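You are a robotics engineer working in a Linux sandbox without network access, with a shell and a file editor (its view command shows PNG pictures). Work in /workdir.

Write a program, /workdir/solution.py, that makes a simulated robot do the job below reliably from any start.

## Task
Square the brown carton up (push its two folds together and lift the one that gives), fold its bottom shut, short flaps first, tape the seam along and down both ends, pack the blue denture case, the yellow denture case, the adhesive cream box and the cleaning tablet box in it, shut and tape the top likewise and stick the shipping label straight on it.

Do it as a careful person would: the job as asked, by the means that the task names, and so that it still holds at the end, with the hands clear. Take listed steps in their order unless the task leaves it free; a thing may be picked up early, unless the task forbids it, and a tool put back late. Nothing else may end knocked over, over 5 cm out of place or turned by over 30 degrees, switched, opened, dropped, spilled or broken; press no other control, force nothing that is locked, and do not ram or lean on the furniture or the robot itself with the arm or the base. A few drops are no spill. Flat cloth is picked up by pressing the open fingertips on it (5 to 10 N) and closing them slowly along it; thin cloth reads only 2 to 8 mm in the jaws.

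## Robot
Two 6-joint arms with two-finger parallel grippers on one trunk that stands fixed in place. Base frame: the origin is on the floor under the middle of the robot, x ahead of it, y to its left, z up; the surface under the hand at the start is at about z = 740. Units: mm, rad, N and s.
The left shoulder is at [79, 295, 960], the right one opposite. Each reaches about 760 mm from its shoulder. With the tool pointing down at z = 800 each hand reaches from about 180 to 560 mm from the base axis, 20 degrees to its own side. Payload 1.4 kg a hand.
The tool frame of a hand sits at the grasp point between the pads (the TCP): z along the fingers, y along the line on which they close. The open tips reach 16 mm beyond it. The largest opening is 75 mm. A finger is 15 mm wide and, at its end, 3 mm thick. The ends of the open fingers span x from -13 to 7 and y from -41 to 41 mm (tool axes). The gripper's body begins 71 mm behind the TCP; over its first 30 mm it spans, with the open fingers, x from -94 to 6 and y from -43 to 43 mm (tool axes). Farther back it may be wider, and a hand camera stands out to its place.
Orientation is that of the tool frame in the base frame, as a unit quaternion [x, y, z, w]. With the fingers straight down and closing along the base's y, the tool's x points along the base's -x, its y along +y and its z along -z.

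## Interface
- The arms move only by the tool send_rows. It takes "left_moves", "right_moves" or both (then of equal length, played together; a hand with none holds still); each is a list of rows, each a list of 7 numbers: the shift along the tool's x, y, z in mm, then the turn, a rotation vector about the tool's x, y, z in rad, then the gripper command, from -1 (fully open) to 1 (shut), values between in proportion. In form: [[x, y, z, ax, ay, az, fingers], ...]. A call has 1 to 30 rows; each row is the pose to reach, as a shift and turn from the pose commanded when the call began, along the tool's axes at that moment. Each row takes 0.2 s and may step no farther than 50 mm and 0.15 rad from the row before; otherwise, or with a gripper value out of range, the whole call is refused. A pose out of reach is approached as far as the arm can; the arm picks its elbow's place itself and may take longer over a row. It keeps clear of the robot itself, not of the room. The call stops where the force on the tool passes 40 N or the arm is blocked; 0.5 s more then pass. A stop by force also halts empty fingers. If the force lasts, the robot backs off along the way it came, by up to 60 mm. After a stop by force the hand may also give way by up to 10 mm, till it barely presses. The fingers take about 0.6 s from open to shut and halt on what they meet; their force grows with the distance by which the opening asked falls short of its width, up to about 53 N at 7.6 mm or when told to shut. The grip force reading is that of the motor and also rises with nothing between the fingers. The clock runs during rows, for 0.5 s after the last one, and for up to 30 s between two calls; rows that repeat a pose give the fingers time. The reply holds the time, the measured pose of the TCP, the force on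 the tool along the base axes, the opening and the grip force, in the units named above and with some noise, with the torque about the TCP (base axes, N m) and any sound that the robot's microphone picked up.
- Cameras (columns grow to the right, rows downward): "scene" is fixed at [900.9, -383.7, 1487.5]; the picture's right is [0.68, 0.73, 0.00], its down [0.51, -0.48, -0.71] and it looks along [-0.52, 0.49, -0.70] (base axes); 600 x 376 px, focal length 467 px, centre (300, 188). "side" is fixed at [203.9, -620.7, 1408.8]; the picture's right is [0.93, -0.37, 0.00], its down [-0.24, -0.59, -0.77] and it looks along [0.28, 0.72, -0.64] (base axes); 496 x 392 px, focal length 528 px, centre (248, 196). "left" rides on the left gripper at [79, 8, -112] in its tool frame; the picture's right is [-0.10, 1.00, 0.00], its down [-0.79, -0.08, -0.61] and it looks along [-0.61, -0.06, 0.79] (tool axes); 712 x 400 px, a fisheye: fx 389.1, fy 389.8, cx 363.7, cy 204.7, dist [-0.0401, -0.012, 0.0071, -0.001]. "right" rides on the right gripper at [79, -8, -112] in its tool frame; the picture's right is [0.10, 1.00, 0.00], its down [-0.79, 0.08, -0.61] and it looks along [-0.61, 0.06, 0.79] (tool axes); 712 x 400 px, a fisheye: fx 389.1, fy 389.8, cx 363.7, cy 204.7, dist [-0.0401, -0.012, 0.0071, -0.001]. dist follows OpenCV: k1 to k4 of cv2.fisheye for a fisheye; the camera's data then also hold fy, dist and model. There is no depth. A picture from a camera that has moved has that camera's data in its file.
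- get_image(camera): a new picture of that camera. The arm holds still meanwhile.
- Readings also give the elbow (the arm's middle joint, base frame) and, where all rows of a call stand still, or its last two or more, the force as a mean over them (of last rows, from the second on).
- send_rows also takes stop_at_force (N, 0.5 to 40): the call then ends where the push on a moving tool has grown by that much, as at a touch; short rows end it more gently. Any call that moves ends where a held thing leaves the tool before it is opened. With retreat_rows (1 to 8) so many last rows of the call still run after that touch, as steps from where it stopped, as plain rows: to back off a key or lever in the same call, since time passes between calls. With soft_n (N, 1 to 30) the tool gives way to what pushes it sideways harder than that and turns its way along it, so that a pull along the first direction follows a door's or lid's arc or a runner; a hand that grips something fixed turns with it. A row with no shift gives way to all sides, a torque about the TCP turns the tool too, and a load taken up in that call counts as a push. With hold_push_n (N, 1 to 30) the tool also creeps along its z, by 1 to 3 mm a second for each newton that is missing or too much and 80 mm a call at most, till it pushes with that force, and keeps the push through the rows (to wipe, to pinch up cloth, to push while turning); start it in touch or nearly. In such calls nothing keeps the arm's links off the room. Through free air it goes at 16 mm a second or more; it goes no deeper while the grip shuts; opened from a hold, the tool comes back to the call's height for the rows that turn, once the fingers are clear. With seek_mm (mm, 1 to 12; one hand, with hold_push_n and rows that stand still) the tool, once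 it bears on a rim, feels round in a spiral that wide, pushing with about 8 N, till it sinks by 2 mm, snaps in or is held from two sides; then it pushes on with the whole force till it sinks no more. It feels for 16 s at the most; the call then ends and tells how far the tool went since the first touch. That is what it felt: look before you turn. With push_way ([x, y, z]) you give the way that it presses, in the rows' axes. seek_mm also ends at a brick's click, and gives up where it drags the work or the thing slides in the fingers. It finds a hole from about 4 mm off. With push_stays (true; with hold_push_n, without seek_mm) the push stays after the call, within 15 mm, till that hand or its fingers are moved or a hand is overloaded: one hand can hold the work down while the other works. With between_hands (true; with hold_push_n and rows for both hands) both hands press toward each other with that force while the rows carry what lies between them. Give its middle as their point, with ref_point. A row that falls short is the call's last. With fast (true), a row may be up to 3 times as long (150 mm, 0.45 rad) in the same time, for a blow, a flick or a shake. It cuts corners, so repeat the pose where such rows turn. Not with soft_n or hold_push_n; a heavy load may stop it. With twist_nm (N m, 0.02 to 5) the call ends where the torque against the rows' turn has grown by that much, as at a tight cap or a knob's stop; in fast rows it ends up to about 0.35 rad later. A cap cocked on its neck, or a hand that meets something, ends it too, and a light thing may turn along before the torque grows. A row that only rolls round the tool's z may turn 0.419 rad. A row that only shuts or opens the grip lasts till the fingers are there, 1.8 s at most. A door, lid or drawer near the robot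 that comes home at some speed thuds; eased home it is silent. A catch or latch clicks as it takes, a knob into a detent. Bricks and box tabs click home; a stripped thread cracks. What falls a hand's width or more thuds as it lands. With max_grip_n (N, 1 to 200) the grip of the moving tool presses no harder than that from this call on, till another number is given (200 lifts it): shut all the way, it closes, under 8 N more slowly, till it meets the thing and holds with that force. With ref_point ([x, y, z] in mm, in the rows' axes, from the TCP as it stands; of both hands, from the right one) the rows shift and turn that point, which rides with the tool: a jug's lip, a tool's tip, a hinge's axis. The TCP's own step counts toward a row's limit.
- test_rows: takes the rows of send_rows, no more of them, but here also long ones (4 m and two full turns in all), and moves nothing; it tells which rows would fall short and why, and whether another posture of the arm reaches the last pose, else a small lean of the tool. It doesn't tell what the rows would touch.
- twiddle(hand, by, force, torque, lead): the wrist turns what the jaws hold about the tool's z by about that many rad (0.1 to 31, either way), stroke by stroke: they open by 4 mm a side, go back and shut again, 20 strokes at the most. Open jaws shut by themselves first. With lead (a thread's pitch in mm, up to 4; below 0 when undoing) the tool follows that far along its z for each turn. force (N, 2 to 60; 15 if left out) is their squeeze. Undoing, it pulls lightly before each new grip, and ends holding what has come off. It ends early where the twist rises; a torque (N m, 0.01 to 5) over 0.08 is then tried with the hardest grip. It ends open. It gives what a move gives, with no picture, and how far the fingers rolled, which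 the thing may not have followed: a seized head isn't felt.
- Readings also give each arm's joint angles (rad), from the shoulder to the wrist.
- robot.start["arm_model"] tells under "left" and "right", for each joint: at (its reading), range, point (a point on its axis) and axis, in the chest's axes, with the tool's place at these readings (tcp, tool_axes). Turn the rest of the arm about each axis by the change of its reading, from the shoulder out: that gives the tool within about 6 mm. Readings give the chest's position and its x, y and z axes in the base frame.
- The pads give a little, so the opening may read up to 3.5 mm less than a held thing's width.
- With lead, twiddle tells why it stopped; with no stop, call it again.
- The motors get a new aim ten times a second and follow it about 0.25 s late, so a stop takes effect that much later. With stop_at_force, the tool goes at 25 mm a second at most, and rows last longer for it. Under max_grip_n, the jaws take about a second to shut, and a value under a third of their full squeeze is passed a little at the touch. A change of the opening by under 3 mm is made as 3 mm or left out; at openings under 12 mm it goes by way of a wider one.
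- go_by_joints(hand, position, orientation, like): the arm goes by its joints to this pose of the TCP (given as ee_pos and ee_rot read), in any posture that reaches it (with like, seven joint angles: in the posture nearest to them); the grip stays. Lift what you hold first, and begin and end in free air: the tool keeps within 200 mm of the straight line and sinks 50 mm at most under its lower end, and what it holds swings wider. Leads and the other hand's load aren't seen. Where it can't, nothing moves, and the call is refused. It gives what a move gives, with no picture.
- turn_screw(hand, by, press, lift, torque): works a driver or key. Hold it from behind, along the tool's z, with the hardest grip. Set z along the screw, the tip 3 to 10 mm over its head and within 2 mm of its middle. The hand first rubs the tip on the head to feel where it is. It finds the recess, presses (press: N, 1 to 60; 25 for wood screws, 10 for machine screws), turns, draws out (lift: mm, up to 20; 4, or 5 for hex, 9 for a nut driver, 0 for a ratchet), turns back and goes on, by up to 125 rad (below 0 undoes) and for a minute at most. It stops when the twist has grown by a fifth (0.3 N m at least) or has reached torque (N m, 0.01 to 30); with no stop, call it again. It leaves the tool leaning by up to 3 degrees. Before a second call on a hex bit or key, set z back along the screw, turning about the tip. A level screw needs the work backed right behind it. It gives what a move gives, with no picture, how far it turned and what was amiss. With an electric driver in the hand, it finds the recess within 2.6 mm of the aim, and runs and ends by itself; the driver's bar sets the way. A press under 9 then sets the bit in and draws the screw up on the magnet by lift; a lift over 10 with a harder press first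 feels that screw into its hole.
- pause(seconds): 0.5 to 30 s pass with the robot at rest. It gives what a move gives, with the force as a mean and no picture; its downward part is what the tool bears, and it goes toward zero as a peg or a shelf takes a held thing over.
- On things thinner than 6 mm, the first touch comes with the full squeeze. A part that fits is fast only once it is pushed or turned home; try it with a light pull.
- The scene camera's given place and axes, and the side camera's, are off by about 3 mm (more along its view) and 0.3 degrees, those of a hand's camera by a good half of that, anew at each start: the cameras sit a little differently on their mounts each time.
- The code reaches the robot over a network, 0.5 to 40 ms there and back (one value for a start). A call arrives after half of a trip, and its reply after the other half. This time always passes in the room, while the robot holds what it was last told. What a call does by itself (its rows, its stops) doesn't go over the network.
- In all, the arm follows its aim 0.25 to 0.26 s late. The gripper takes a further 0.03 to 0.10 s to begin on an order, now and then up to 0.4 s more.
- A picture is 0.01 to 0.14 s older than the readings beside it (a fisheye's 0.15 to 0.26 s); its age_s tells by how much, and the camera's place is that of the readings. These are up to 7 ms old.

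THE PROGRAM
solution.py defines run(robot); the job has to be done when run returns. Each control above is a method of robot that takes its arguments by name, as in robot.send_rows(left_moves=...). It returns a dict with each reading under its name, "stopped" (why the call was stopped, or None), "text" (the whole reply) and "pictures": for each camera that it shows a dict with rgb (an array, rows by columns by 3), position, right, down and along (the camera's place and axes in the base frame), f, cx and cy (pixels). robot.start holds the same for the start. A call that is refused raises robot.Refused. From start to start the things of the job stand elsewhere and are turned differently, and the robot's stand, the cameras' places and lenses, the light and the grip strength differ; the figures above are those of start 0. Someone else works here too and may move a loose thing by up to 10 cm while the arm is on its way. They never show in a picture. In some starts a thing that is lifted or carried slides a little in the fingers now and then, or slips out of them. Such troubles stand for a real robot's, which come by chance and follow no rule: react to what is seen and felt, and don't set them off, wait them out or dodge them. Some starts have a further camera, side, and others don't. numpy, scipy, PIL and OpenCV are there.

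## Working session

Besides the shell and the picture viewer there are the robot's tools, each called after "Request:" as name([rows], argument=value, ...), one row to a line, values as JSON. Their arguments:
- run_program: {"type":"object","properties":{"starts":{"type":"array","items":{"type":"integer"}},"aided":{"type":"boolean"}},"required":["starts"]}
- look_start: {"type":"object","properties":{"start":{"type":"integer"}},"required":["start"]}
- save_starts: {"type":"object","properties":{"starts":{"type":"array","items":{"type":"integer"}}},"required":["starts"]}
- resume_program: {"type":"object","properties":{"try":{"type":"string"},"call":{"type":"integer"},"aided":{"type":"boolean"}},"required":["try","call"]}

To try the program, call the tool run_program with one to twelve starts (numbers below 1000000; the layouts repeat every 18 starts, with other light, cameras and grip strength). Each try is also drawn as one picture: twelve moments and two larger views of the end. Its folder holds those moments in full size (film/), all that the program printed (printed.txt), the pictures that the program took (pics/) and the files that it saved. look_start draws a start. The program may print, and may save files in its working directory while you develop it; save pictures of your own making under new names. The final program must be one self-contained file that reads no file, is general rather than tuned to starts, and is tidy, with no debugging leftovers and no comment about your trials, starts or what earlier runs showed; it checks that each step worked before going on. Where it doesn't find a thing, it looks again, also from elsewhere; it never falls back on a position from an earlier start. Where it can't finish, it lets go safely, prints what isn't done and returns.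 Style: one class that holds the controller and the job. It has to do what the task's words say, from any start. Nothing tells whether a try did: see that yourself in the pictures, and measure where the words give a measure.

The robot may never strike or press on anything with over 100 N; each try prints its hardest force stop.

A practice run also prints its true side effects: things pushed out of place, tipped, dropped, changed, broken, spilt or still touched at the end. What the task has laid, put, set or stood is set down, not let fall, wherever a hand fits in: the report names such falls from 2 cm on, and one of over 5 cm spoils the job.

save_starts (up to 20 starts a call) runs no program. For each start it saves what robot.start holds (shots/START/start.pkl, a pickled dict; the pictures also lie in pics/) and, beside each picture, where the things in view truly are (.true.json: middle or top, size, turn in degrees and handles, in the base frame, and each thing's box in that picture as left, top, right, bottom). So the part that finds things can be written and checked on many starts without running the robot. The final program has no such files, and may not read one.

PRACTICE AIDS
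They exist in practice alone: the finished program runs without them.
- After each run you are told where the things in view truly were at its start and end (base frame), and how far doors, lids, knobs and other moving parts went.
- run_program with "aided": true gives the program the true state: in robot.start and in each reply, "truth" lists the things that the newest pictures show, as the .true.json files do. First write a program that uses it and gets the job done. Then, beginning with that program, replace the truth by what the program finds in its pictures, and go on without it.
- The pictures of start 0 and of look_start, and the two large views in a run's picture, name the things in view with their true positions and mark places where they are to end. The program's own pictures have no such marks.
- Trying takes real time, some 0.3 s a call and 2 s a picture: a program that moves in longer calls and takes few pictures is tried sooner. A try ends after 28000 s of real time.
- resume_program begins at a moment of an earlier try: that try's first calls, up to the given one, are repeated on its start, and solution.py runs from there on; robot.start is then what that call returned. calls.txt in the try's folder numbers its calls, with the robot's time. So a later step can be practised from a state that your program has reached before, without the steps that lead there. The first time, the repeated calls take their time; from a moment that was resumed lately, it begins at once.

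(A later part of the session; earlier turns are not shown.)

```bash
cd /workdir && cat f/20_arm.py f/30_look.py
```

```text
class Packer:
    """The controller of both arms, and the job."""

    def __init__(self, robot):
        self.robot, self.now = robot, robot.start
        self.home = {hand: self.angles(hand) for hand in HANDS}
        self.error = {hand: arm_error(hand, self.home[hand]) for hand in HANDS}
        self.sent = {hand: self.reading(hand) for hand in HANDS}
        self.goal = {hand: self.pose(hand) for hand in HANDS}
        self.opening = {hand: min(self.now[hand + "_opening"], 75) for hand in HANDS}
        self.bias = {hand: np.zeros(6) for hand in HANDS}
        self.drag = {hand: np.zeros(6) for hand in HANDS}
        self.push = {hand: (np.zeros(3), TIP) for hand in HANDS}
        self.rub = {hand: np.zeros(3) for hand in HANDS}
        self.weight = {hand: (np.zeros(3), TIP) for hand in HANDS}
        self.carried = {hand: np.zeros((0, 4)) for hand in HANDS}
        self.mount = {hand: within(inverse(chain(hand, self.home[hand])[0]), camera_pose(self.now["pictures"][hand])) for hand in HANDS}
        self.offset = {camera: np.zeros(3) for camera in self.now["pictures"] if camera not in HANDS}
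        self.grey, self.at, self.things, self.heard = {}, {}, {}, ""
        self.upper, self.lower, self.shear, self.maybe = np.zeros(4), np.zeros(4), -88, []
        self.bench, self.gun_home, self.gun_hold = level(420, 110, 0), None, None

    # The arms

    def call(self, name, **arguments):
        self.now = {**self.now, **getattr(self.robot, name)(**arguments)}
        self.heard += "".join(line for line in self.now["text"].splitlines() if line.startswith("heard"))
        self.noted(name, arguments)  #DEV

    def reading(self, hand):
        return vec(*self.now[hand + "_ee_pos"]), Rotation.from_quat(self.now[hand + "_ee_rot"]).as_matrix()

    def angles(self, hand):
        return deg(np.delete(self.now[hand + "_joint angles"], 2))

    def lag(self, hand):
        return solve(hand, self.sent[hand])[0] - self.angles(hand)

    def link_angles(self, hand):
        """The motors' angles, less what the gears give under the load."""
        lag = self.lag(hand)
        return self.angles(hand) - 0.04 * lag - vec(0.12, 0, 0, 0, 0, 0) * np.tanh(10 * lag)

    def pose(self, hand):
        return true_pose(hand, self.link_angles(hand), self.error[hand])

    def point(self, hand, spot=TIP):
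        return within(self.pose(hand), (spot, EYE))[0]

    def behind(self, hand):
        return size(self.pose(hand)[0] - self.goal[hand][0])

    def torque(self, hand, q, load):
        return apply(jacobian(hand, q, load[1])[..., :3], load[0])

    def felt(self, hand, spot=TIP):
        """The force that the tool exerts at that spot, besides bearing what it holds."""
        q = self.angles(hand)
        torque = STIFFNESS * self.lag(hand) - self.torque(hand, q, self.weight[hand]) - FRICTION * self.drag[hand]
        return np.linalg.lstsq(jacobian(hand, q, spot)[:, :3] / FRICTION[:, None], torque / FRICTION, rcond=None)[0]

    def resume(self, hand):
        """Makes the pose where the hand stands its command again."""
        place, axes = self.sent[hand] = self.reading(hand)
        try:
            self.call("go_by_joints", hand=hand, position=place.tolist(), orientation=Rotation.from_matrix(axes).as_quat().tolist())
        except self.robot.Refused:
            pass
        self.goal[hand], self.bias[hand] = self.pose(hand), np.zeros(6)

    def send(self, paths, **options):
        """Plays the paths' rows, each led by as much as friction and loads hold the arm back."""
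        commands = {}
        for hand, path in paths.items():
            q = motor_angles(hand, joined(self.goal[hand], path), self.error[hand])[0]
            drags = []
            for change in np.diff(q, axis=0):
                self.drag[hand] = np.clip(self.drag[hand] + change / 0.2, -1, 1)
                drags.append(self.drag[hand])
            before = solve(hand, self.sent[hand])[0]
            loads = self.weight[hand], (self.push[hand][0] + self.rub[hand], self.push[hand][1])
            lead = self.bias[hand] + sum(self.torque(hand, q, load) for load in loads) / STIFFNESS
            lead += 0.7 * FRICTION / STIFFNESS * np.array(drags[:1] + drags)
            lead += times(np.linspace(1, 0, len(q)) ** 2, before - q[0] - lead[0])
            commands[hand], self.goal[hand] = np.clip(q + lead, JOINT_LOW + 0.3, JOINT_HIGH - 0.3), row(path, -1)
        poses = [chain(hand, q)[0] for hand, q in commands.items()]
        strides = np.max([np.maximum(size(np.diff(p, axis=0)) / 45, size(spun(back(R[:-1]) @ R[1:])) / 8) for p, R in poses], 0)
        marks = np.concatenate([k + np.arange(1, n + 1) / n for k, n in enumerate(strides.astype(int) + 1)])
        for part in np.array_split(marks, -(-len(marks) // 30)):
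            moves = {}
            for hand, q in commands.items():
                path = chain(hand, vec(*(np.interp(part, np.arange(len(q)), joint) for joint in q.T)))[0]
                place, axes = within(inverse(self.sent[hand]), path)
                moves[hand + "_moves"] = np.c_[place, rad(spun(axes)), np.full(len(part), 1 - self.opening[hand] / 37.5)].tolist()
                self.sent[hand] = row(path, -1)
            self.call("send_rows", **moves, **options)
            if self.now["stopped"] or "out of reach" in self.now["text"]:
                let_go = "left the tool" in self.now["text"]
                for hand in paths:
                    self.resume(hand)
                reached = sum(size(rows(path)[0] - self.goal[hand][0]) for hand, path in paths.items()).argmin()
                return let_go and self.send({hand: row(path, slice(reached, None)) for hand, path in paths.items()}, **options)
        return True

    def spaced(self, paths, step):
        """The paths from the hands' goals on, with equal numbers of rows at most one step apart."""
        count = max(len(rows(path)[0]) for path in paths.values())
        ways = {hand: joined(self.goal[hand], row(path, np.minimum(np.arange(count), len(rows(path)[0]) - 1))) for hand, path in paths.items()}
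        legs = {hand: (np.diff(p, axis=0), spun(R[1:] @ back(R[:-1]))) for hand, (p, R) in ways.items()}
        steps = np.max([np.maximum(size(shift) / step, size(swing) / min(step / 2.5, 7)) for shift, swing in legs.values()], 0).astype(int) + 1
        leg, share = np.repeat(np.arange(count), steps), np.concatenate([np.arange(1, n + 1) / n for n in steps])
        return {hand: (p[leg] + times(share, legs[hand][0][leg]), spin(times(share, legs[hand][1][leg])) @ R[leg]) for hand, (p, R) in ways.items()}

    def move(self, step=15, **paths):
        return self.send(self.spaced(paths, step))

    def correct(self, hand):
        """Leads the arm on by what it still lacks of its goal; while it pushes, only by a force across the push."""
        q, (force, spot) = self.link_angles(hand), self.push[hand]
        lack = motor_angles(hand, self.goal[hand], self.error[hand])[0] - q
        if force.any():
            motion, plane = jacobian(hand, q, spot)[:, :3], np.linalg.svd(force[None])[2][1:]
            motion = motion @ plane.T
            rub = plane @ self.rub[hand] + 0.7 * np.linalg.solve(motion.T @ (motion / STIFFNESS[:, None]), lack @ motion)
            self.rub[hand] = rub @ plane / max(1, size(rub) / 12)
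        else:
            torque = STIFFNESS * (self.bias[hand] + 0.8 * lack)
            self.bias[hand] = torque / max(1, *np.abs(torque / MOST_TORQUE)) / STIFFNESS

    def settle(self, *hands, rounds=2):
        for _ in range(rounds):
            for hand in hands:
                self.correct(hand)
            self.send({hand: self.goal[hand] for hand in hands})

    def follow(self, step=8, **paths):
        """Goes along the paths row by row, and corrects the arms after each. It ends where one is held back."""
        paths = self.spaced(paths, step)
        for k in range(len(next(iter(paths.values()))[0])):
            if not self.send({hand: row(path, k) for hand, path in paths.items()}) or max(map(self.behind, paths)) > 25:
                say("BLOCKED", self.calls, *map(self.behind, paths))  #DEV
                if getattr(self, "strict", 0) and "truth" in self.now and type(self.robot).__name__ != "Fake": self.show("", "lr"); self.peek(); raise SystemError("blocked")  #DEV
                return False
            for hand in paths:
                self.correct(hand)
        return True

    def press(self, hand, force, spot=TIP):
        self.push[hand], self.rub[hand] = (np.array(force, float), spot), self.rub[hand] * np.any(force)

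    def relax(self, *hands):
        for hand in hands:
            self.push[hand], self.rub[hand], self.bias[hand] = (np.zeros(3), TIP), np.zeros(3), np.zeros(6)

    def jaws(self, hand, opening, **options):
        self.opening[hand] = opening
        self.send({hand: row(self.goal[hand], [0] * 5)}, **options)
        return self.now[hand + "_opening"]

    # Keeping clear

    def spheres(self, hand, path, opening=0):
        """Spheres that cover the arm along a path, the fingertips first, and its margin to the limits."""
        path = rows(path)
        q, margin = motor_angles(hand, path, self.error[hand])
        finger = FINGER + (0, opening / 2, 0, 0)
        tool = np.vstack([np.stack([finger, finger * (1, -1, 1, 1)], 1).reshape(-1, 4), PALM, self.carried[hand]])
        _, axes, (shoulder, elbow, fourth, wrist) = chain(hand, q + self.error[hand][:6])
        forearm = -230 * (axes @ turn(EY, -q[..., 3]))[..., 2]
        arm = [(wrist - 62 * axes[..., 0], 42), ((wrist + fourth) / 2 - 45 * axes[..., 0], 30), (elbow, 48), (0.4 * shoulder + 0.6 * elbow, 38)]
        arm += [(fourth + share * forearm, 43) for share in np.linspace(0, 1, 5)]
        links = np.stack([centre for centre, _ in arm], -2) + self.error[hand][6:9]
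        centres = np.concatenate([path[0][..., None, :] + tool[:, :3] @ back(path[1]), links], -2)
        return centres, np.r_[tool[:, 3], [radius for _, radius in arm]], margin

    def standing(self, hand):
        return self.spheres(hand, self.goal[hand], self.opening[hand])

    def room(self, *without):
        return TRUNK + [box for name, boxes in self.things.items() if name not in without for box in boxes]

    def put(self, name, pose):
        self.at[name], self.things[name] = pose, [within(pose, box) for box in HULLS[name]]

    def put_carton(self, pose, upper=None):
        """Notes where the carton is, and how the flaps at the end that its z points to stand."""
        self.upper = self.upper if upper is None else vec(*upper)
        below = 48 + 70 * cos(self.lower.min())
        bulk = vec(0, 0, 24 - below / 2), EYE, vec(97 + 70 * abs(sin(self.shear)), 3 + 70 * cos(self.shear), 24 + below / 2)
        self.at["carton"], self.things["carton"] = pose, [within(pose, bulk), *panels(pose, self.shear, self.upper)[1::3]]

    def gaps(self, spheres, boxes, arms=(), table=TABLE):
        """For each pose, the least distance from the limits, the table, the boxes and other arms."""
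        return least(2.5 * spheres[2] - 5, (spheres[0][..., 2] - spheres[1]).min(-1) - table,
                     *(box_gap(spheres, box).min(-1) for box in boxes), *(sphere_gap(spheres, arm) - 6 for arm in arms))

    def slant_gaps(self, spheres, *boxes):
        """The same for boxes that the fingertips touch: near the tips, a small distance counts for more."""
        share = np.clip(size(spheres[0] - spheres[0][..., :4, :].mean(-2, keepdims=True)) / 150, 0.05, 1)
        return least(*((box_gap(spheres, box) / share)[..., TIP_SPHERES:].min(-1) for box in boxes))

    def plan_pair(self, arm, *bounds):
        """For each hand, the parameters at which arm gives it the best score, with its spheres clear of the other's."""
        ways, others = {}, []
        for hand in HANDS * 2:
            def score(*way):
                spheres, own = arm(hand, *way)
                return own + least(30, *(sphere_gap(spheres, other).min(-1) for other in others)) - 30

            ways[hand], best = search(score, *bounds, crowd=64)
            others = [arm(hand, *ways[hand][:, None, None])[0]]
            say("pair", hand, ways[hand], best)  #DEV
        return ways

    def travel(self, hand, pose, opening=None, tries=2):
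        """Goes through free air, along a curve of the joints that keeps clear of everything."""
        opening = self.opening[hand] if opening is None else opening
        boxes, other = self.room(), [self.standing(OTHER[hand])]
        first, last = motor_angles(hand, joined(self.goal[hand], pose), self.error[hand])[0]

        def curve(bulge, count=19):
            t, bulge = np.linspace(0, 1, count)[:, None], vec(*bulge)
            q = first + (last - first) * t + 3 * t * (1 - t) * ((1 - t) * bulge[..., :6] + t * bulge[..., 6:])
            return true_pose(hand, np.clip(q, JOINT_LOW, JOINT_HIGH), self.error[hand])

        def score(*bulge):
            path = curve(bulge)
            gaps = self.gaps(self.spheres(hand, path, max(opening, self.opening[hand])), boxes, other)
            run = np.cumsum(size(np.diff(path[0], axis=-2, prepend=path[0][..., :1, :])), -1)
            wanted = least(35, gaps[..., :1] + run / 4, gaps[..., -1:] + (run[..., -1:] - run) / 4)
            return (gaps - wanted).min(-1) - np.abs(vec(*bulge)).sum((-1, -2)) / 25 - run[..., -1] / 100

        bulge, best = np.zeros(12), score(*np.zeros((12, 1, 1)))[0]
        for reach in (20, 45, 80):
            if best < -9 - reach / 10:
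                bulge, best = max((bulge, best), search(score, *[(-reach, reach)] * 12, crowd=48, rounds=10), key=lambda found: found[1])
        say("travel", hand, round(best), self.gaps(self.spheres(hand, curve(bulge), opening), boxes, other)[::3].round()) if best < -15 else 0  #DEV
        self.relax(hand)
        self.opening[hand] = opening
        path = curve(bulge, 41)
        count = int(np.maximum(size(np.diff(path[0], axis=0)) / 28, size(spun(path[1][1:] @ back(path[1][:-1]))) / 6).sum()) + 3
        if not self.send({hand: row(curve(bulge, count), slice(1, None))}) and apart(self.goal[hand], pose) > 30:
            if tries == 1:
                raise RuntimeError(f"the {hand} arm is stopped on its way")
            self.travel(hand, pose, tries=tries - 1)

    def travel_both(self, poses, opening):
        spheres = {hand: self.spheres(hand, pose, opening) for hand, pose in poses.items()}
        first = max(HANDS, key=lambda hand: sphere_gap(spheres[hand], self.standing(OTHER[hand])).min())
        self.make_way(OTHER[first], spheres[first])
        for hand in first, OTHER[first]:
            self.travel(hand, poses[hand], opening)

    def make_way(self, hand, *avoid):
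        if min(sphere_gap(all_of(spheres), self.standing(hand)).min() for spheres in avoid) < 45:
            self.watch(hand, self.at["carton"][0], *avoid, far=450)

    # Seeing

    def lens(self, hand, q, error):
        return within(true_pose(hand, q, error), (self.mount[hand][0] + error[11:14], spin(error[14:]) @ self.mount[hand][1]))

    def view(self, camera):
        """The camera's latest picture at its true pose, with the arms marked as hiding what is behind them."""
        view = view_of(camera, self.now["pictures"][camera])
        if camera in HANDS:
            view["angles"] = solve(camera, within(view["pose"], inverse(self.mount[camera])))[0] + self.link_angles(camera) - self.angles(camera)
            view["pose"] = self.lens(camera, view["angles"], self.error[camera])
            finger = FINGER_RIM + (0, self.now[camera + "_opening"] / 2, 0)
            for rim in finger, finger * (1, -1, 1), PALM_RIM:
                cover_hull(view, self.point(camera, rim))
        else:
            view["pose"] = shifted(view["pose"], self.offset[camera])
        for hand in HANDS:
            centres, radii, _ = self.spheres(hand, self.pose(hand), self.now[hand + "_opening"])
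            own = 2 * len(FINGER) + len(PALM)
            shown = slice(own, own + len(self.carried[hand])) if hand == camera else slice(None)
            cover_spheres(view, centres[0, shown], radii[shown] + 7)
        self.keep(view)  #DEV
        return view

    def look(self, *cameras):
        self.call("pause", seconds=0.5)
        TRUTH.clear()  #DEV
        views = []
        for camera in cameras or (*HANDS, *self.offset):
            self.call("get_image", camera=camera)
            views.append(self.view(camera))
        return views

    def balance(self, views):
        """Finds each camera's grey from how it shows the flat carton."""
        points = within(self.bench, (vec(*np.mgrid[-170:130:8, -220:220:8], 10).reshape(-1, 3), EYE))[0]
        for camera in {view["camera"] for view in views}:
            rgb = np.vstack([colour(view, to_pixels(view, points)) for view in views if view["camera"] == camera] + [np.tile(70 * CARD, (9, 1))])
            red, green, blue = rgb.T
            self.grey[camera] = np.median(rgb[(red > blue + 30) & (red > 1.25 * blue) & (red < 2.1 * blue) & (red < 1.35 * green)], 0) / CARD

    def sight(self, view, points, hiding):
        """The colours at those points, and whether they are in plain view."""
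        pixels, rays, grey = to_pixels(view, points), points - view["pose"][0], self.grey[view["camera"]]
        plain = np.all([sample(view["clear"], pixels) > 0.99] + [entry(view["pose"][0], rays, box)[0] > 1 for box in hiding], 0)
        return np.minimum(colour(view, pixels) / grey, 250 / grey.max()), plain

    def find(self, name, model, views):
        """The place and turn at which the thing's colour best fills its outline and no more, as seen from above."""
        boxes, room = model(0, 0, np.arange(0, 360, 10)), self.room(name)
        top = max(np.max(box[0][..., 2] + apply(abs(box[1]), box[2])[..., 2]) for box in boxes)
        grid = within(self.bench, (vec(*np.mgrid[-270:401:5, -470:471:5], top - TABLE - 3), EYE))[0]
        votes, count = -0.3, 0.6
        for view in views:
            rgb, plain = self.sight(view, grid.reshape(-1, 3), room)
            votes, count = votes + plain * likeness(rgb, name), count + plain
        chart, near = np.float32(votes / count).reshape(grid.shape[:2]), vec(*np.mgrid[-210:211:5, -210:211:5], 0)
        outlines = np.float32(faces(1e5 * EZ, near.reshape(-1, 3) - 1e5 * EZ, boxes) > 0).reshape(-1, *near.shape[:2])
        rings = [cv2.dilate(outline, None, iterations=3) - outline for outline in outlines]
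        filled = np.array([cv2.filter2D(chart, -1, outline / outline.sum() - 0.6 * ring / ring.sum()) for outline, ring in zip(outlines, rings)])
        k, i, j = np.argwhere(filled == filled[:, 20:-20, 20:-20].max())[0]
        return *grid[i, j, :2], wrap(10 * k + heading(self.bench[1][:, 0]))

    def fit(self, name, model, guess, spans, views, hiding=None, shading=0):
        """The model's parameters at which its boxes best cover the thing's colour, and its faces even shades; and how well they do."""
        guess, spans, chance = vec(*guess), vec(*spans), np.random.default_rng(0)
        best, hiding = guess, self.room(name) if hiding is None else hiding

        def samples(reach, blur=4, count=2400):
            boxes = model(*(best + reach * spans * chance.uniform(-1, 1, (count // len(model(*best)), len(best)))).T)
            shares = chance.uniform(-2, 2, (len(boxes), count // len(boxes), 3)).clip(-1, 1)
            points = np.vstack([box[0] + apply(box[1], share * box[2]) for box, share in zip(boxes, shares)])
            points += chance.normal(0, blur, points.shape)
            for view in views:
                rgb, plain = self.sight(view, points, hiding)
                if plain.sum() > 9:
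                    eye, worth = view["pose"][0], 1 if view["camera"] in HANDS else 0.5
                    yield eye, points[plain] - eye, worth * likeness(rgb[plain], name), np.log(rgb[plain].sum(1) + 0.3)

        def score(tried, eye, rays, like, shade):
            face = np.broadcast_to(faces(eye, rays, tried), (9, len(rays)))
            total = (face > 0) @ like
            if shading:
                bins, weight = (face + 40 * np.arange(9)[:, None]).ravel(), np.tile(like.clip(0), 9)
                total += shading * (np.bincount(bins, weight * np.tile(shade, 9), 360) ** 2 / (np.bincount(bins, weight, 360) + 1e-6)).reshape(9, -1).sum(1)
            return total

        for reach in 1, 1, 0.5, 0.25, 0.12, 0.06:
            seen = list(samples(reach))
            for step in reach * np.diag(spans)[spans > 0]:
                tried = best + np.linspace(-1, 1, 9)[:, None] * step
                boxes = model(*tried.T)
                best = tried[np.argmax(sum(score(boxes, *one) for one in seen) - 8 * size((tried - guess) / (spans + 1e-9)) ** 2)]
        boxes = [shifted(box, 2 * CORNERS) for box in model(*best)]
        seen = [((faces(eye, rays, boxes) > 0).mean(0), like) for eye, rays, like, _ in samples(0, 9)]
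        inside, outside = (sum(like[hit == side].sum() for hit, like in seen) / (30 + sum(abs(like[hit == side]).sum() for hit, like in seen)) for side in (1, 0))
        return best, (inside - outside) / 2

    def find_bench(self, views, near, span):
        """Finds the bench by its edges, and with it what stands round it."""
        def score(x, y, yaw):
            total = 0
            for view, (rim, across) in itertools.product(views, BENCH_RIMS):
                pixels = [to_pixels(view, within(level(x, y, yaw), (rim + side * width * across, EYE))[0]) for side in (-1, 1)]
                step = np.subtract(*(np.log(colour(view, side) + 10) for side in pixels))
                plain = least(*(sample(view["clear"], side) for side in pixels))
                total = total + size(times(plain, np.clip(5 * step - 4 * step.mean(-1, keepdims=True), -0.3, 0.3)).mean(-2))
            return total

        for width, reach in (20, span), (7, (20, 20, 4)):
            near = search(score, *zip(np.subtract(near, reach), np.add(near, reach)))[0]
        self.bench = level(*near)
        self.things.update({name: [within(self.bench, box)] for name, box in FURNITURE.items()})
        self.balance(views)
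        return near

    def watch(self, hand, target, *avoid, far=400):
        """Brings a free hand to its own side, clear of those spheres, with its camera on the target."""
        room, others = self.room(), [self.standing(OTHER[hand]), *map(all_of, avoid)]

        def score(away, *lean):
            pose = aimed(target, away, leaning(*lean))
            off = size(within(pose, (LENS, EYE))[0] - target - far * vec(-0.35, 0.5 * SIDE[hand], 0.8))
            return (least(self.gaps(self.spheres(hand, pose, 75), room, others), 45) - off / 8 - abs(lean[2]) / 10)[:, 0]

        (away, *lean), best = search(score, (far - 60, far + 200), (-30, 70), (-60, 60), (-120, 120), crowd=48)
        say("watch", hand, vec(away, *lean), best) if best < 15 else 0  #DEV
        self.travel(hand, aimed(target, away, leaning(*lean)), 75)

    def survey(self, hand):
        """Pictures of the table from postures that differ as much as they can."""
        u, v, far, *lean = np.random.default_rng(0).uniform((-40, -200, 270, -50, -70, -180), (160, 240, 420, 80, 70, 180), (5000, 6)).T
        poses = aimed(within(self.bench, (vec(u, v, 0), EYE))[0], far, leaning(*lean), 28)
        free = np.flatnonzero(self.gaps(self.spheres(hand, poses), self.room(), [self.standing(OTHER[hand])]) > 35)
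        q, chosen, views = motor_angles(hand, poses, self.error[hand])[0], [free[0]], []
        while len(chosen) < 14:
            chosen.append(free[size((q[free, None] - q[chosen]) * (2, 2, 2, 1.5, 1.5, 1)).min(1).argmax()])
        while chosen:
            nearest = chosen.pop(abs(q[chosen] - self.angles(hand)).max(1).argmin())
            self.travel(hand, row(poses, nearest), 0)
            views += self.look(hand)
        return views

    def calibrate(self, views):
        """Finds the arms' errors, and the wrist's play in each view, at which the rays to the same spots meet best."""
        pairs, q = matches(views), np.reshape([view["angles"] for view in views], (2, -1, 6))

        def lenses(shares):
            poses = []
            for hand, angles, share in zip(HANDS, q.copy(), shares.reshape(2, -1)):
                self.error[hand] = arm_error(hand, self.home[hand], share[:len(USUAL_ERROR)])
                angles[:, 3:] += 0.12 * share[len(USUAL_ERROR):].reshape(-1, 3)
                poses.append(self.lens(hand, angles, self.error[hand]))
            return joined(*poses)

        steps = np.eye(2 * len(USUAL_ERROR) + 3 * len(views))
        shares = np.zeros(len(steps))
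        for blur in 25, 12, 6, 3, 1.5, 0.8, 0.8:
            miss, likely = crossing(*lenses(shares), pairs)
            weight = likely / (blur + miss ** 2 / blur)
            slopes = np.array([crossing(*lenses(shares + step / 1000), pairs)[0] - miss for step in steps]) * 1000 * weight
            shares -= np.linalg.solve(slopes @ slopes.T + steps, slopes @ (miss * weight) + shares)
        for view, *pose in zip(views, *lenses(shares)):
            view["pose"] = pose
        say("pairs", len(pairs), (likely & (abs(miss) < 1.5)).sum(), "%.2f" % np.median(abs(miss[likely & (abs(miss) < 3)])))  #DEV
```

```bash
cd /workdir && cat f/35_find.py f/40_square.py f/50_close.py
```

```text
    def get_bearings(self):
        """Looks the table over, learns from the pictures how the arms are off, and finds everything."""
        views = [self.view(camera) for camera in (*HANDS, "scene")]
        self.balance(views)
        x, y, yaw = self.find("carton", flat_panels, views)
        flat = self.fit("carton", flat_panels, (x, y, wrap(yaw, 180)), (25, 25, 8), views)[0]
        bench = self.find_bench(views, flat + (24, 14, -5), (35, 40, 20))
        self.things["clutter"], views = [within(self.bench, (vec(100, 0, 0), EYE, vec(260, 420, 80)))], []
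        for hand in HANDS:
            self.watch(OTHER[hand], self.on_top(0, -230 * SIDE[hand]))
            views += self.survey(hand)
        self.calibrate(views)
        self.goal = {hand: self.pose(hand) for hand in HANDS}
        self.watch("right", self.on_top(0, -230))
        del self.things["clutter"]
        fixed = self.look(*self.offset)
        self.balance(views + fixed)
        flat = self.fit("carton", flat_panels, flat, (35, 35, 8), views)[0]
        for view in fixed:
            seen, quality = self.fit("carton", flat_panels, flat, (20, 20, 0), [view])
            self.offset[view["camera"]] = (flat - seen) * (quality > SEEN and size(flat - seen) < 25)
            say("offset", view["camera"], flat - seen, "%.2f" % quality)  #DEV
        self.find_bench(views[::2], bench, (35, 40, 12))
        TRUTH.update(EVER)  #DEV
        for name in ("label", "gun", *GOODS):
            self.spot(name, views)
        self.put_carton(lying(level(*flat), 2))
        self.judge("carton", 1)  #DEV

    def on_top(self, u, v):
        return self.bench[0] + self.bench[1] @ vec(u, v, 0)

    def on_bench(self, spheres):
        """How far the spheres stay behind the table's near edge."""
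        return ((spheres[0] - self.bench[0]) @ self.bench[1][:, 0]).min((-1, -2)) - BENCH_EDGE

    def best_fit(self, name, model, guesses, spans, views):
        """The first good fit near one of the guesses or, failing that, wherever the thing shows best."""
        anywhere = ((*self.find(name, lambda *place: model(*place, *guess[3:]), views), *guess[3:]) for guess in guesses)
        fits = []
        for guess in itertools.chain(guesses, anywhere):
            fits.append(self.fit(name, model, guess, spans, views))
            if fits[-1][1] > WELL_SEEN and len(fits) >= len(guesses):
                break
        return max(fits, key=lambda found: found[1])

    def spot(self, name, views):
        """Notes where a loose thing lies; tells whether it is seen."""
        def pose(x, y, yaw):
            return level(x, y, yaw, TABLE + SHAPES[name][1])

        known = placing(self.at.get(name, self.bench))
        (x, y, yaw), quality = self.best_fit(name, lambda *place: shape(name, pose(*place)), [known], (15, 15, 60 if name in GOODS else 20), views)
        if quality > GLIMPSED or name not in self.at:
            self.put(name, pose(x, y, known[2] + wrap(yaw - known[2], 360 if name == "gun" else 180)))
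        self.judge(name, quality)  #DEV
        return quality > GLIMPSED

    def spot_carton(self, views):
        """Notes how the carton stands or lies, as expected or as it may, with its shear and its upper flaps; tells whether it is seen."""
        states = [(self.at["carton"], self.shear), *self.maybe]
        stances = np.array([pose[1] for pose, _ in states])
        ends = vec(*(49 + 70 * cos(flaps.min()) for flaps in (self.lower, self.upper))).clip(51)

        def pose(x, y, yaw, state, shear):
            axes = stances[np.int32(state)]
            half = vec(98.5, 3.5 + 70 * cos(shear), ends[np.int32(axes[..., 2, 2] < 0)])
            return vec(x, y, TABLE + (abs(axes[..., 2, :]) * half).sum(-1)), turn(EZ, wrap(yaw, 180)) @ axes

        def model(*state):
            return panels(pose(*state[:5]), state[4], state[5:], self.lower)

        guesses = [(*place[:2], 0, state, shear, *self.upper) for state, ((place, _), shear) in enumerate(states)]
        found, quality = self.best_fit("carton", model, guesses, (25, 25, 12, 0, 20, *[25 * (stances[0, 2, 2] > 0.9)] * 4), views)
        if quality > SEEN:
            self.shear, self.maybe = found[4] if found[4] > -82 else -88, []
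            self.put_carton(pose(*found[:4], self.shear), found[5:])
        self.judge("carton", quality)  #DEV
        return quality > SEEN

    def seek(self, name):
        """Looks for the thing with the free hands, where it is expected and then over the whole table."""
        free = [hand for hand in HANDS if not self.push[hand][0].any() and not len(self.carried[hand])]
        for target, far in (self.at[name][0], 400), *((self.on_top(60, v), 500) for v in (0, -200, 200)):
            for hand in sorted(free, key=lambda hand: SIDE[hand] * (self.goal[hand][0] - target)[1]):
                self.watch(hand, target, far=far)
            views = self.look()
            if self.spot_carton(views) if name == "carton" else self.spot(name, views):
                return views
        raise RuntimeError(f"the {name} isn't found")

    def approach(self, name, plan):
        """Brings a hand to the start of a plan for a loose thing, anew if that has moved. Gives the plan with its path set by a last look."""
        for _ in range(5):
            before, (hand, opening, path, *rest) = self.at[name], plan()
            self.make_way(OTHER[hand], self.spheres(hand, path, opening))
            self.travel(hand, row(path, 0), opening)
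            if not self.spot(name, self.look(hand)):
                self.seek(name)
            if apart(before, self.at[name]) < 16:
                if apart(self.goal[hand], row(path, 0)) > 5:
                    self.travel(hand, row(path, 0), opening)
                return hand, within(self.at[name], within(inverse(before), path)), *rest
        raise RuntimeError(f"the {name} doesn't stay in its place")

    def insist(self, attempt, done, trouble, tries=3):
        """Makes the attempt and looks at the carton, until it is done."""
        for _ in range(tries):
            self.stage(trouble)  #DEV
            attempt()
            self.seek("carton")
            if done():
                return
        raise RuntimeError(trouble)

    # Squaring

    def plan_squaring(self, flat):
        """Where the fingertips take the two folds, how the hands lean, to where the carton is slid while flat, and how far when half open."""
        room, first = self.room("carton"), 90 + self.shear
        usual = np.clip((flat[0] - self.on_top(0, -104)) @ flat[1][:, 1], 60 * (first == 2), 100)

        def score(along, ahead, yaw, slide, *leans):
            place, gaps = within(flat, level(ahead, 0, yaw, 0)), []
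            for hand, lean in zip(HANDS, (leans[:2], leans[2:])):
                path = joined(at_fold(flat, hand, along, lean, first, out=12), at_fold(place, hand, along, lean, vec(first, 60, 138), slide * vec(0, 1, 1)))
                gaps.append(self.gaps(self.spheres(hand, path, FOLD_JAWS[hand]), room, table=TABLE - 30).min(-1))
            tube = outline(within(place, (vec(0, 70 - slide * vec(0, 1), 74), EYE)), vec(118, 97, 74))
            return least(*gaps, 12) + least(clearance(tube, TRUNK[:1]), 8) + least(clearance(outline(shifted(place, 20 * EZ), vec(118, 165, 0), 9), room), 0) / 2 \
                - (abs(vec(along, ahead, yaw, slide, *leans) - (0, 0, 0, usual, 10, -30, 20, 20)) @ (0.12, 0.25, 0.5, 0.15, 0.2, 0.6, 0.2, 0.6))[:, 0]

        (along, ahead, yaw, slide, *leans), best = search(score, (-38, 38), (0, 60), (-20, 20), (0, 110), (3, 35), (-34, -22), (3, 40), (14, 24), rounds=14)
        say("squaring", vec(along, ahead, yaw, slide, *leans), best)  #DEV
        return along, within(flat, level(ahead, 0, yaw, 0)), slide, dict(zip(HANDS, (leans[:2], leans[2:])))

    def square(self, higher):
        """Pushes the folds together, lifts the right one, and takes it well past square, as the card springs back."""
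        def lie():
            return *self.at["carton"][0][:2], heading(-self.at["carton"][1][:, 2]), 90 + self.shear

        for _ in range(3):
            flat = flat_under(*lie())
            along, place, slide, leans = self.plan_squaring(flat)
            self.travel_both({hand: at_fold(flat, hand, along, leans[hand], lie()[3], out=25, up=50) for hand in HANDS}, 0)
            views = self.look()
            if self.spot_carton(views) and apart(flat, flat_under(*lie())) < 20:
                break
        flats = {hand: flat_under(*self.fit("carton", flat_panels, lie(), (12, 12, 0, 0), [view])[0]) for hand, view in zip(HANDS, views)}
        first, raised = 90 + self.shear, {}
        say("own", *((flats[hand][0] - flat[0])[:2] for hand in HANDS))  #DEV

        def hands(*state, up=0, only=HANDS, **out):
            return {hand: at_fold(flats[hand], hand, along, leans[hand], *state, up=up + raised.get(hand, 0), **out) for hand in only}

        def squeeze(angle, force):
            self.press("left", place[1] @ vec(0, -0.95 * force, -1), FOLD_SPOT["left"])
            self.press("right", place[1] @ vec(0, force, -force * np.tan(rad(angle / 3))), FOLD_SPOT["right"])
            sent = self.move(10, **hands(angle))
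            gap = size(np.subtract(*(self.point(hand, FOLD_SPOT[hand]) for hand in HANDS)))
            self.show("%d %d N gap %.1f" % (angle, force, gap), "lr", place)  #DEV
            return gap if sent else 0

        touching = {hand: tool_at(within(flats[hand], (vec(along, 180 * SIDE[hand], 0), EYE))[0], pose[1], vec(7, 3 * SIDE[hand], 16))
                    for hand, pose in hands(only=HANDS[:1 + (first == 2)]).items()}
        self.follow(25, **{hand: shifted(pose, times(vec(25, 18), EZ)) for hand, pose in touching.items()})
        self.move(4, **touching)
        for hand in touching:
            self.press(hand, -4 * EZ)
        self.move(**touching)
        raised.update({hand: np.clip(self.pose(hand)[0][2] - pose[0][2], -6, 6) + higher[hand] for hand, pose in touching.items()})
        say("raised", *raised.values(), *(self.pose(hand)[0] - touching[hand][0] for hand in touching))  #DEV
        raised.setdefault("right", -5)
        self.relax("right")
        self.move(right=joined(shifted(self.goal["right"], 20 * EZ), hands(first, out=25, up=12)["right"]))
        self.opening["right"] = FOLD_JAWS["right"]
        self.press("left", -EZ)
        self.follow(6, **hands(first, out=vec(12, 8, 4, 0, -3)))
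        squeeze(first, min(8, 1 / sin(first)))
        flats.update(left=place, right=place)
        opened = first + 5
        if first < 20:
            width = squeeze(first, 10)
            for opened, force in (14, 10), (18, 15), (21, 17), (24, 20), (27, 23), (28, 26), (28, 29):
                if squeeze(opened, force) < width - 0.5 - force / 4:
                    break
                self.correct("right")
        self.rub["right"] = np.zeros(3)
        for angle, force in (25, 15), (32, 11.5), (40, 8.5), (50, 6), (60, 3.5):
            if angle > opened + 5 and not 255 < squeeze(angle, force) < 335 - angle / 2.5:
                self.relax(*HANDS)
                self.move(**hands(angle, out=vec(10, 30), up=vec(10, 50)))
                self.maybe = [(lying(place, rest), rest - 90) for rest in (20, 60)]
                return
        self.relax("left")
        raised["left"] += 10
        raised["right"] -= 5 * (first == 2)
        self.press("right", 2 * place[1][:, 1], FOLD_SPOT["right"])
        self.follow(20, **hands(max(first, 60), vec(0, 0, slide), out=vec(4, 0, 0)))
        self.show("slid", "lr", place)  #DEV
        self.follow(25, **hands(vec(75, 90, 100), slide))
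        self.show("upright", "lr", place)  #DEV
        self.press("right", place[1] @ vec(0, 2, -6), FOLD_SPOT["right"])
        self.settle("right", rounds=1)
        self.move(**hands(100, slide, out=vec(20, 70), up=vec(50, 200), only=["left"]))
        self.press("right", place[1] @ vec(0, 2, -4), FOLD_SPOT["right"])
        self.move(10, **hands(vec(110, 120, 130, 138), slide, up=3, only=["right"]))
        self.call("pause", seconds=12)
        self.show("over", "r", place)  #DEV
        self.relax("right")
        self.move(10, **hands(vec(135, 120, 105, 90, 85), slide, up=vec(10, 10, 10, 10, 60), only=["right"]))
        place = within(place, (-slide * EY, EYE))
        self.shear, self.maybe = 0, [(lying(place, rest), rest - 90) for rest in (10, 50)]
        self.put_carton(lying(place, 90))

    def square_up(self):
        heights = itertools.cycle(({"left": 0, "right": 0}, {"left": 0, "right": -2}, {"left": 1.5, "right": 1.5}))
        self.insist(lambda: self.square(next(heights)), lambda: self.shear > -9, "the carton doesn't come square", 5)

    def plan_hoisting(self):
        """The hand, and its path, that takes the lying carton by its uppermost bottom flap and stands it on its other end."""
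        carton, room, plans = self.at["carton"], self.room("carton"), []
        tilt, drawn, lift = np.array([(0, 0, 0), (15, 0, 0), (30, 0.1, 6), (44, 0.55, 15), (57, 1, 15), (68, 1, 6), (79, 1, 3), (90, 1, 1)]).T
        edge = vec(0, -73.5, -118)

        def paths(side, bend, slant, along, last, ahead):
            pivot = within(carton, (edge + times(drawn * (191.5 - ahead), EZ), EYE))[0] + times(lift, EZ)
            tube = tool_at(pivot, carton[1] @ turn(EX, -tilt), edge)
            grips = flap_grip(tube, 90, tilt - np.clip(tilt + 0.65 * bend - 4, bend, last), slant, along, 48, side)
            entering = flap_grip(carton, 90, self.upper[1], slant, along, 45)[0], grips[1][..., :1, :, :]
            return tube, joined(withdrawn(entering, vec(60, 0)), grips, withdrawn(row(grips, [-1]), 70))

        for hand, side in itertools.product(HANDS, (-1, 1)):
            def score(bend, slant, along, last, ahead):
                tube, path = paths(side, bend, slant, along, last, ahead)
                entering, sides = self.spheres(hand, row(path, [0, 1]), 75), [flap(carton, facing, 0) for facing in (0, 180)]
                return least(self.gaps(self.spheres(hand, path, 20), room).min(-1), clearance(entering, room + sides) + 8, 30,
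                             clearance(outline(row(tube, slice(2, None)), vec(97, 72, 118)), room) + 18, self.on_bench(outline(row(tube, [-1]), vec(97, 72, 118), 2)) + 15) \
                    - (bend / 3 + abs(slant) / 10 + abs(along) / 6 + abs(last - 86 - 0.65 * bend) / 4 + abs(ahead) / 15)[:, 0]

            way, best = search(score, (15, 52), (-55, 55), (-40, 40), (85, 115), (-40, 60), crowd=48)
            plans.append((best, hand, *paths(side, *way)))
            say("hoist", hand, side, way, best) if best > -20 else 0  #DEV
        return max(plans, key=lambda plan: plan[0])[1:]

    def hoist(self):
        hand, tube, path = self.plan_hoisting()
        self.make_way(OTHER[hand], self.spheres(hand, path, 75), outline(tube, vec(97, 72, 118)))
        self.travel(hand, row(path, 0), 75)
        self.follow(20, **{hand: row(path, 1)})
        self.show("in", hand[0])  #DEV
        self.opening[hand] = 0
        self.move(6, **{hand: row(path, [2, 2, 2])})
        for k in range(3, 10):
            self.show("hoist", hand[0])  #DEV
            self.move(12, **{hand: row(path, k)})
            self.correct(hand)
        self.show("hoist", hand[0])  #DEV
        self.relax(hand)
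        self.jaws(hand, 36)
        self.move(**{hand: row(path, -1)})
        self.maybe = [(self.at["carton"], self.shear)]
        self.put_carton(within(row(tube, -1), (np.zeros(3), turn(EZ, 180))), np.zeros(4))

    def stand_up(self):
        self.insist(self.hoist, lambda: self.at["carton"][1][2, 2] > 0.9, "the carton doesn't stand on its end")

    # Folding

    def set_carton(self, target):
        """One hand takes the standing carton by a long flap and sets it there."""
        share, lift, out = np.array([(0, 0, 110), (0, 0, 52), (0, 4, 52), (0.33, 4, 52), (0.67, 4, 52), (1, 4, 52), (1, 0, 52), (1, 0, 115)]).T
        way, room, plans = shifted(between(self.at["carton"], target, share), times(lift, EZ)), self.room("carton"), []
        for hand, facing, side in itertools.product(HANDS, FACINGS[1::2], (-1, 1)):
            def gripping(slant, along):
                return flap_grip(way, facing, self.upper[facing // 90], slant, along, out, side)

            def score(slant, along):
                spheres = self.spheres(hand, gripping(slant, along), 45)
                return least(self.gaps(spheres, room).min(-1), clearance(spheres, map(flap, [way] * 2, FACINGS[::2], self.upper[::2])) + 10, 25) \
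                    - (abs(slant) / 8 + abs(along) / 4)[:, 0]

            grip, best = search(score, (-60, 60), (-50, 50), crowd=24, rounds=4)
            plans.append((best, hand, gripping(*grip)))
        best, hand, path = max(plans, key=lambda plan: plan[0])
        say("set", placing(target), hand, best)  #DEV
        self.make_way(OTHER[hand], self.spheres(hand, path, 45), outline(way, vec(97, 72, 118)))
        self.travel(hand, row(path, 0), 45)
        self.follow(20, **{hand: row(path, 1)})
        self.jaws(hand, 0)
        self.show("gripped", hand[0])  #DEV
        self.move(10, **{hand: row(path, slice(2, 7))})
        self.settle(hand)
        self.show("set", hand[0])  #DEV
        self.jaws(hand, 30)
        self.move(**{hand: row(path, -1)})
        self.put_carton(target)

    def bring_carton(self, target):
        self.insist(lambda: self.set_carton(target), lambda: apart(self.at["carton"], target) < 25, "the carton doesn't get to its place")

    def spread_long_flaps(self):
        """Bends both long flaps outward, so that they are out of the short ones' way."""
        carton, first = self.at["carton"], dict(zip(HANDS, self.upper[1::2]))
        room = self.room("carton") + self.things["carton"][1::2]

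        def gripping(hand, slant, along, side):
            return flap_grip(carton, 90 * SIDE[hand], vec(first[hand], first[hand], -42, SPREAD, SPREAD), slant, along, vec(105, 52, 52, 52, 110), side)

        def arm(hand, *way):
            spheres = self.spheres(hand, gripping(hand, *way), 36)
            return spheres, least(self.gaps(spheres, room), 20).min(-1) - np.abs(vec(*way)).sum((-1, -2)) / 40

        ways = self.plan_pair(arm, (-50, 50), (-50, 50), (-1, 1))

        def hands(k):
            return {hand: row(gripping(hand, *way), k) for hand, way in ways.items()}

        self.travel_both(hands(0), 45)
        self.settle(*HANDS, rounds=1)
        self.move(8, **hands(1))
        self.opening.update(left=0, right=0)
        self.move(**hands([1] * 4))
        self.move(**hands(2))
        self.show("spread", "lr", carton)  #DEV
        self.relax(*HANDS)
        self.move(**hands(3))
        self.opening.update(left=30, right=30)
        self.move(**hands([3, 3, 3, 3, 4]))
        self.put_carton(carton, (self.upper[0], SPREAD, self.upper[2], SPREAD))

    def open_wide(self):
        self.insist(self.spread_long_flaps, lambda: self.upper[1::2].max() < -3, "the long flaps don't stay out")

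    def fold_short_flaps(self):
        """A hand to each flap, so that their pushes cancel. They go well past level, as the card springs back."""
        carton, room, folding = self.at["carton"], self.room("carton") + self.things["carton"][2::2], np.linspace(-20, 121, 13)
        facing = {"left": 0, "right": 180}

        def pushing(hand, x, y, roll, dx, dy):
            share = np.linspace(0, 1, 13)
            return tool_at(on_flap(carton, facing[hand], folding, 0, 53 - 6 * share), leaning(x + share * dx, y + share * dy, roll))

        def arm(hand, *way):
            spheres = self.spheres(hand, pushing(hand, *way))
            gaps = least(self.gaps(spheres, room), self.slant_gaps(spheres, *(flap(carton, end, folding.clip(-5)) for end in (0, 180))), 18)
            return spheres, gaps.min(-1) - (np.hypot(*way[:2]) / 5 + np.hypot(*way[3:]) / 30)[:, 0]

        paths = {hand: pushing(hand, *way) for hand, way in self.plan_pair(arm, (-40, 60), (-60, 60), (-180, 180), (-30, 30), (-30, 30)).items()}
        self.travel_both({hand: shifted(row(path, 0), 12 * SIDE[hand] * carton[1][:, 0]) for hand, path in paths.items()}, 0)
        self.settle(*HANDS, rounds=1)
        for k, angle in enumerate(folding):
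            for hand in HANDS:
                self.press(hand, -np.clip(angle / 3, 0, 4.5) * flap(carton, facing[hand], angle)[1][:, 0])
            if not self.follow(20, **{hand: row(path, k) for hand, path in paths.items()}):
                break
        self.call("pause", seconds=8)
        self.show("short %d" % folding[k], "lr", carton)  #DEV
        self.relax(*HANDS)
        self.move(20, **{hand: row(path, slice(k, None, -1)) for hand, path in paths.items()})
        self.put_carton(carton, (70, self.upper[1], 70, self.upper[3]))

    def fold_long_flaps(self, target):
        """The right hand sets the carton to the target by its right flap and rolls that over the short flaps, which the left keeps down.
        Then the left hand folds the other flap."""
        carton, room, (_, last, _, spread) = self.at["carton"], self.room("carton"), self.upper
        rolled, folding = np.linspace(spread, 60, 4), np.linspace(last - 20, 97, 12)
        yielding = np.interp(folding, (-5, 15, 35), (60, 52, 43))

        def spanning(sideways, lean, across):
            return within(target, tool_at(vec(0, across, np.full(4, 42)), turn(EX, sideways) @ turn(EY, lean) @ frame(-EZ, EX)))

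        def pushing(along, x, y, roll, dx, dy):
            share = np.linspace(0, 1, 12)
            return tool_at(on_flap(target, 90, folding, along, 54), leaning(x + share * dx, y + share * dy, roll))

        def first(slant, where, *span):
            free = joined(flap_grip(carton, -90, spread, slant, where, vec(100, 52)), flap_grip(target, -90, 44, slant, where, vec(52, 115)))
            right, left = self.spheres("right", flap_grip(target, -90, rolled, slant, where), 4), self.spheres("left", spanning(*span), 75)
            return least(self.gaps(self.spheres("right", free, 45), room).min(-1), self.gaps(right, room, [left]).min(-1), 20,
                         box_gap(right, body(target)).min((-1, -2)) + 12, self.gaps(left, room).min(-1),
                         self.gaps(left, [flap(target, 90, last), flap(target, -90, rolled)]).min(-1) + 5) \
                - (abs(where / 20) + abs(span[1] / 3) + abs(span[2] / 20))[:, 0]

        def second(*way):
            left, right = self.spheres("left", pushing(*way)), self.spheres("right", rolling(yielding), 4)
            gaps = least(self.gaps(left, room, [right]), self.slant_gaps(left, flap(target, 90, folding.clip(last - 5))), 18)
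            return gaps.min(-1) - (abs(way[0]) / 10 + np.hypot(*way[1:3]) / 6 + np.hypot(*way[4:]) / 30)[:, 0]

        def rolling(angle, out=52, place=target):
            return flap_grip(place, -90, angle, slant, where, out)

        (slant, where, *span), best = search(first, (20, 75), (-75, -20), (-45, 10), (-4, 4), (0, 40))
        say("long", vec(slant, where, *span), best)  #DEV
        way, best = search(second, (-70, 0), (-40, 60), (-60, 60), (-180, 180), (-30, 30), (-30, 30))
        say("second", way, best)  #DEV
        holding, path = row(spanning(*span), 0), pushing(*way)
        self.make_way("left", self.spheres("right", joined(rolling(spread, 100, carton), rolling(spread))))
        self.travel("right", rolling(spread, 100, carton), 45)
        self.follow(20, right=rolling(spread, 52, carton))
        self.jaws("right", 0)
        self.show("gripped", "r", carton)  #DEV
        self.move(10, right=joined(shifted(self.goal["right"], 3 * EZ), shifted(rolling(spread), 3 * EZ), rolling(spread)))
        self.settle("right")
        self.show("set", "r", target)  #DEV
        self.put_carton(target)
        self.travel("left", withdrawn(holding, 125), 75)
        self.follow(25, left=withdrawn(holding, 25))
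        self.follow(10, left=holding)
        self.settle("left", rounds=1)
        self.show("shorts", "l", target)  #DEV
        self.follow(16, left=holding, right=rolling(rolled[1:]))
        self.show("roll", "lr", target)  #DEV
        self.relax("left")
        self.move(left=withdrawn(holding, 125))
        self.put_carton(target, (80, last, 80, 60))
        self.travel("left", shifted(row(path, 0), 20 * target[1][:, 1]), 0)
        self.settle("left", rounds=1)
        self.show("outside", "lr", target)  #DEV
        for k, angle in enumerate(folding):
            force = np.clip((angle - last) / 2, 0, 6) * flap(target, 90, angle)[1][:, 0]
            self.press("left", -force)
            self.press("right", force * (1, 1, 0))
            self.move(20, left=row(path, k), right=rolling(yielding[k]))
            self.correct("left")
            self.show("push %d" % angle, "lr", target)  #DEV
        self.relax("right")
        self.jaws("right", 25)
        self.move(right=rolling(vec(40, 25), 115))
        self.show("both", "lr", target)  #DEV
        self.relax("left")
        self.move(left=joined(row(path, [10, 8, 6]), shifted(row(path, 6), 70 * EZ)))
        self.put_carton(target, (80, 52, 80, 32))

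    def hold_shut(self):
        """The right hand comes down on the rims of both long flaps."""
        carton = self.at["carton"]
        path = across_seam(carton, 15, vec(11, -4, -32, -20, 0), vec(100, 72, 60, 34, 0), vec(60, 60, 56, 44, 38))
        self.make_way("left", self.spheres("right", path))
        self.travel("right", row(path, 0), 14)
        for k in range(1, 5):
            self.follow(12, right=row(path, k))
            self.show("down", "r", carton)  #DEV
        self.relax("right")
        self.press("right", -11 * EZ, HEEL)
        self.settle("right")
        self.put_carton(carton, np.full(4, 90))
        self.show("hold", "r", carton)  #DEV

    def lift_off(self, along):
        """The right hand leaves the seam."""
        self.relax("right")
        self.move(right=across_seam(self.at["carton"], along, vec(7, 7, 7, 100), vec(3, 3, 28, 55)))

    def shut_end(self):
        """Folds the flaps in, the short ones first, until the right hand holds them all down."""
        for _ in range(3):
            if self.upper[1::2].max() > -8:
                self.open_wide()
            if self.upper[::2].min() < 50:
                self.insist(self.fold_short_flaps, lambda: self.upper[::2].min() > 50, "the short flaps don't stay folded")
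            self.stage("long flaps")  #DEV
            self.fold_long_flaps(self.taping_place())
            self.seek("carton")
            if self.upper[1::2].min() > 15:
                self.stage("hold")  #DEV
                self.hold_shut()
                self.seek("carton")
                if self.upper.min() > 70:
                    return
                self.lift_off(15)
                self.put_carton(self.at["carton"], (70, 30, 70, 30))
                self.seek("carton")
        raise RuntimeError("the long flaps don't shut")
```

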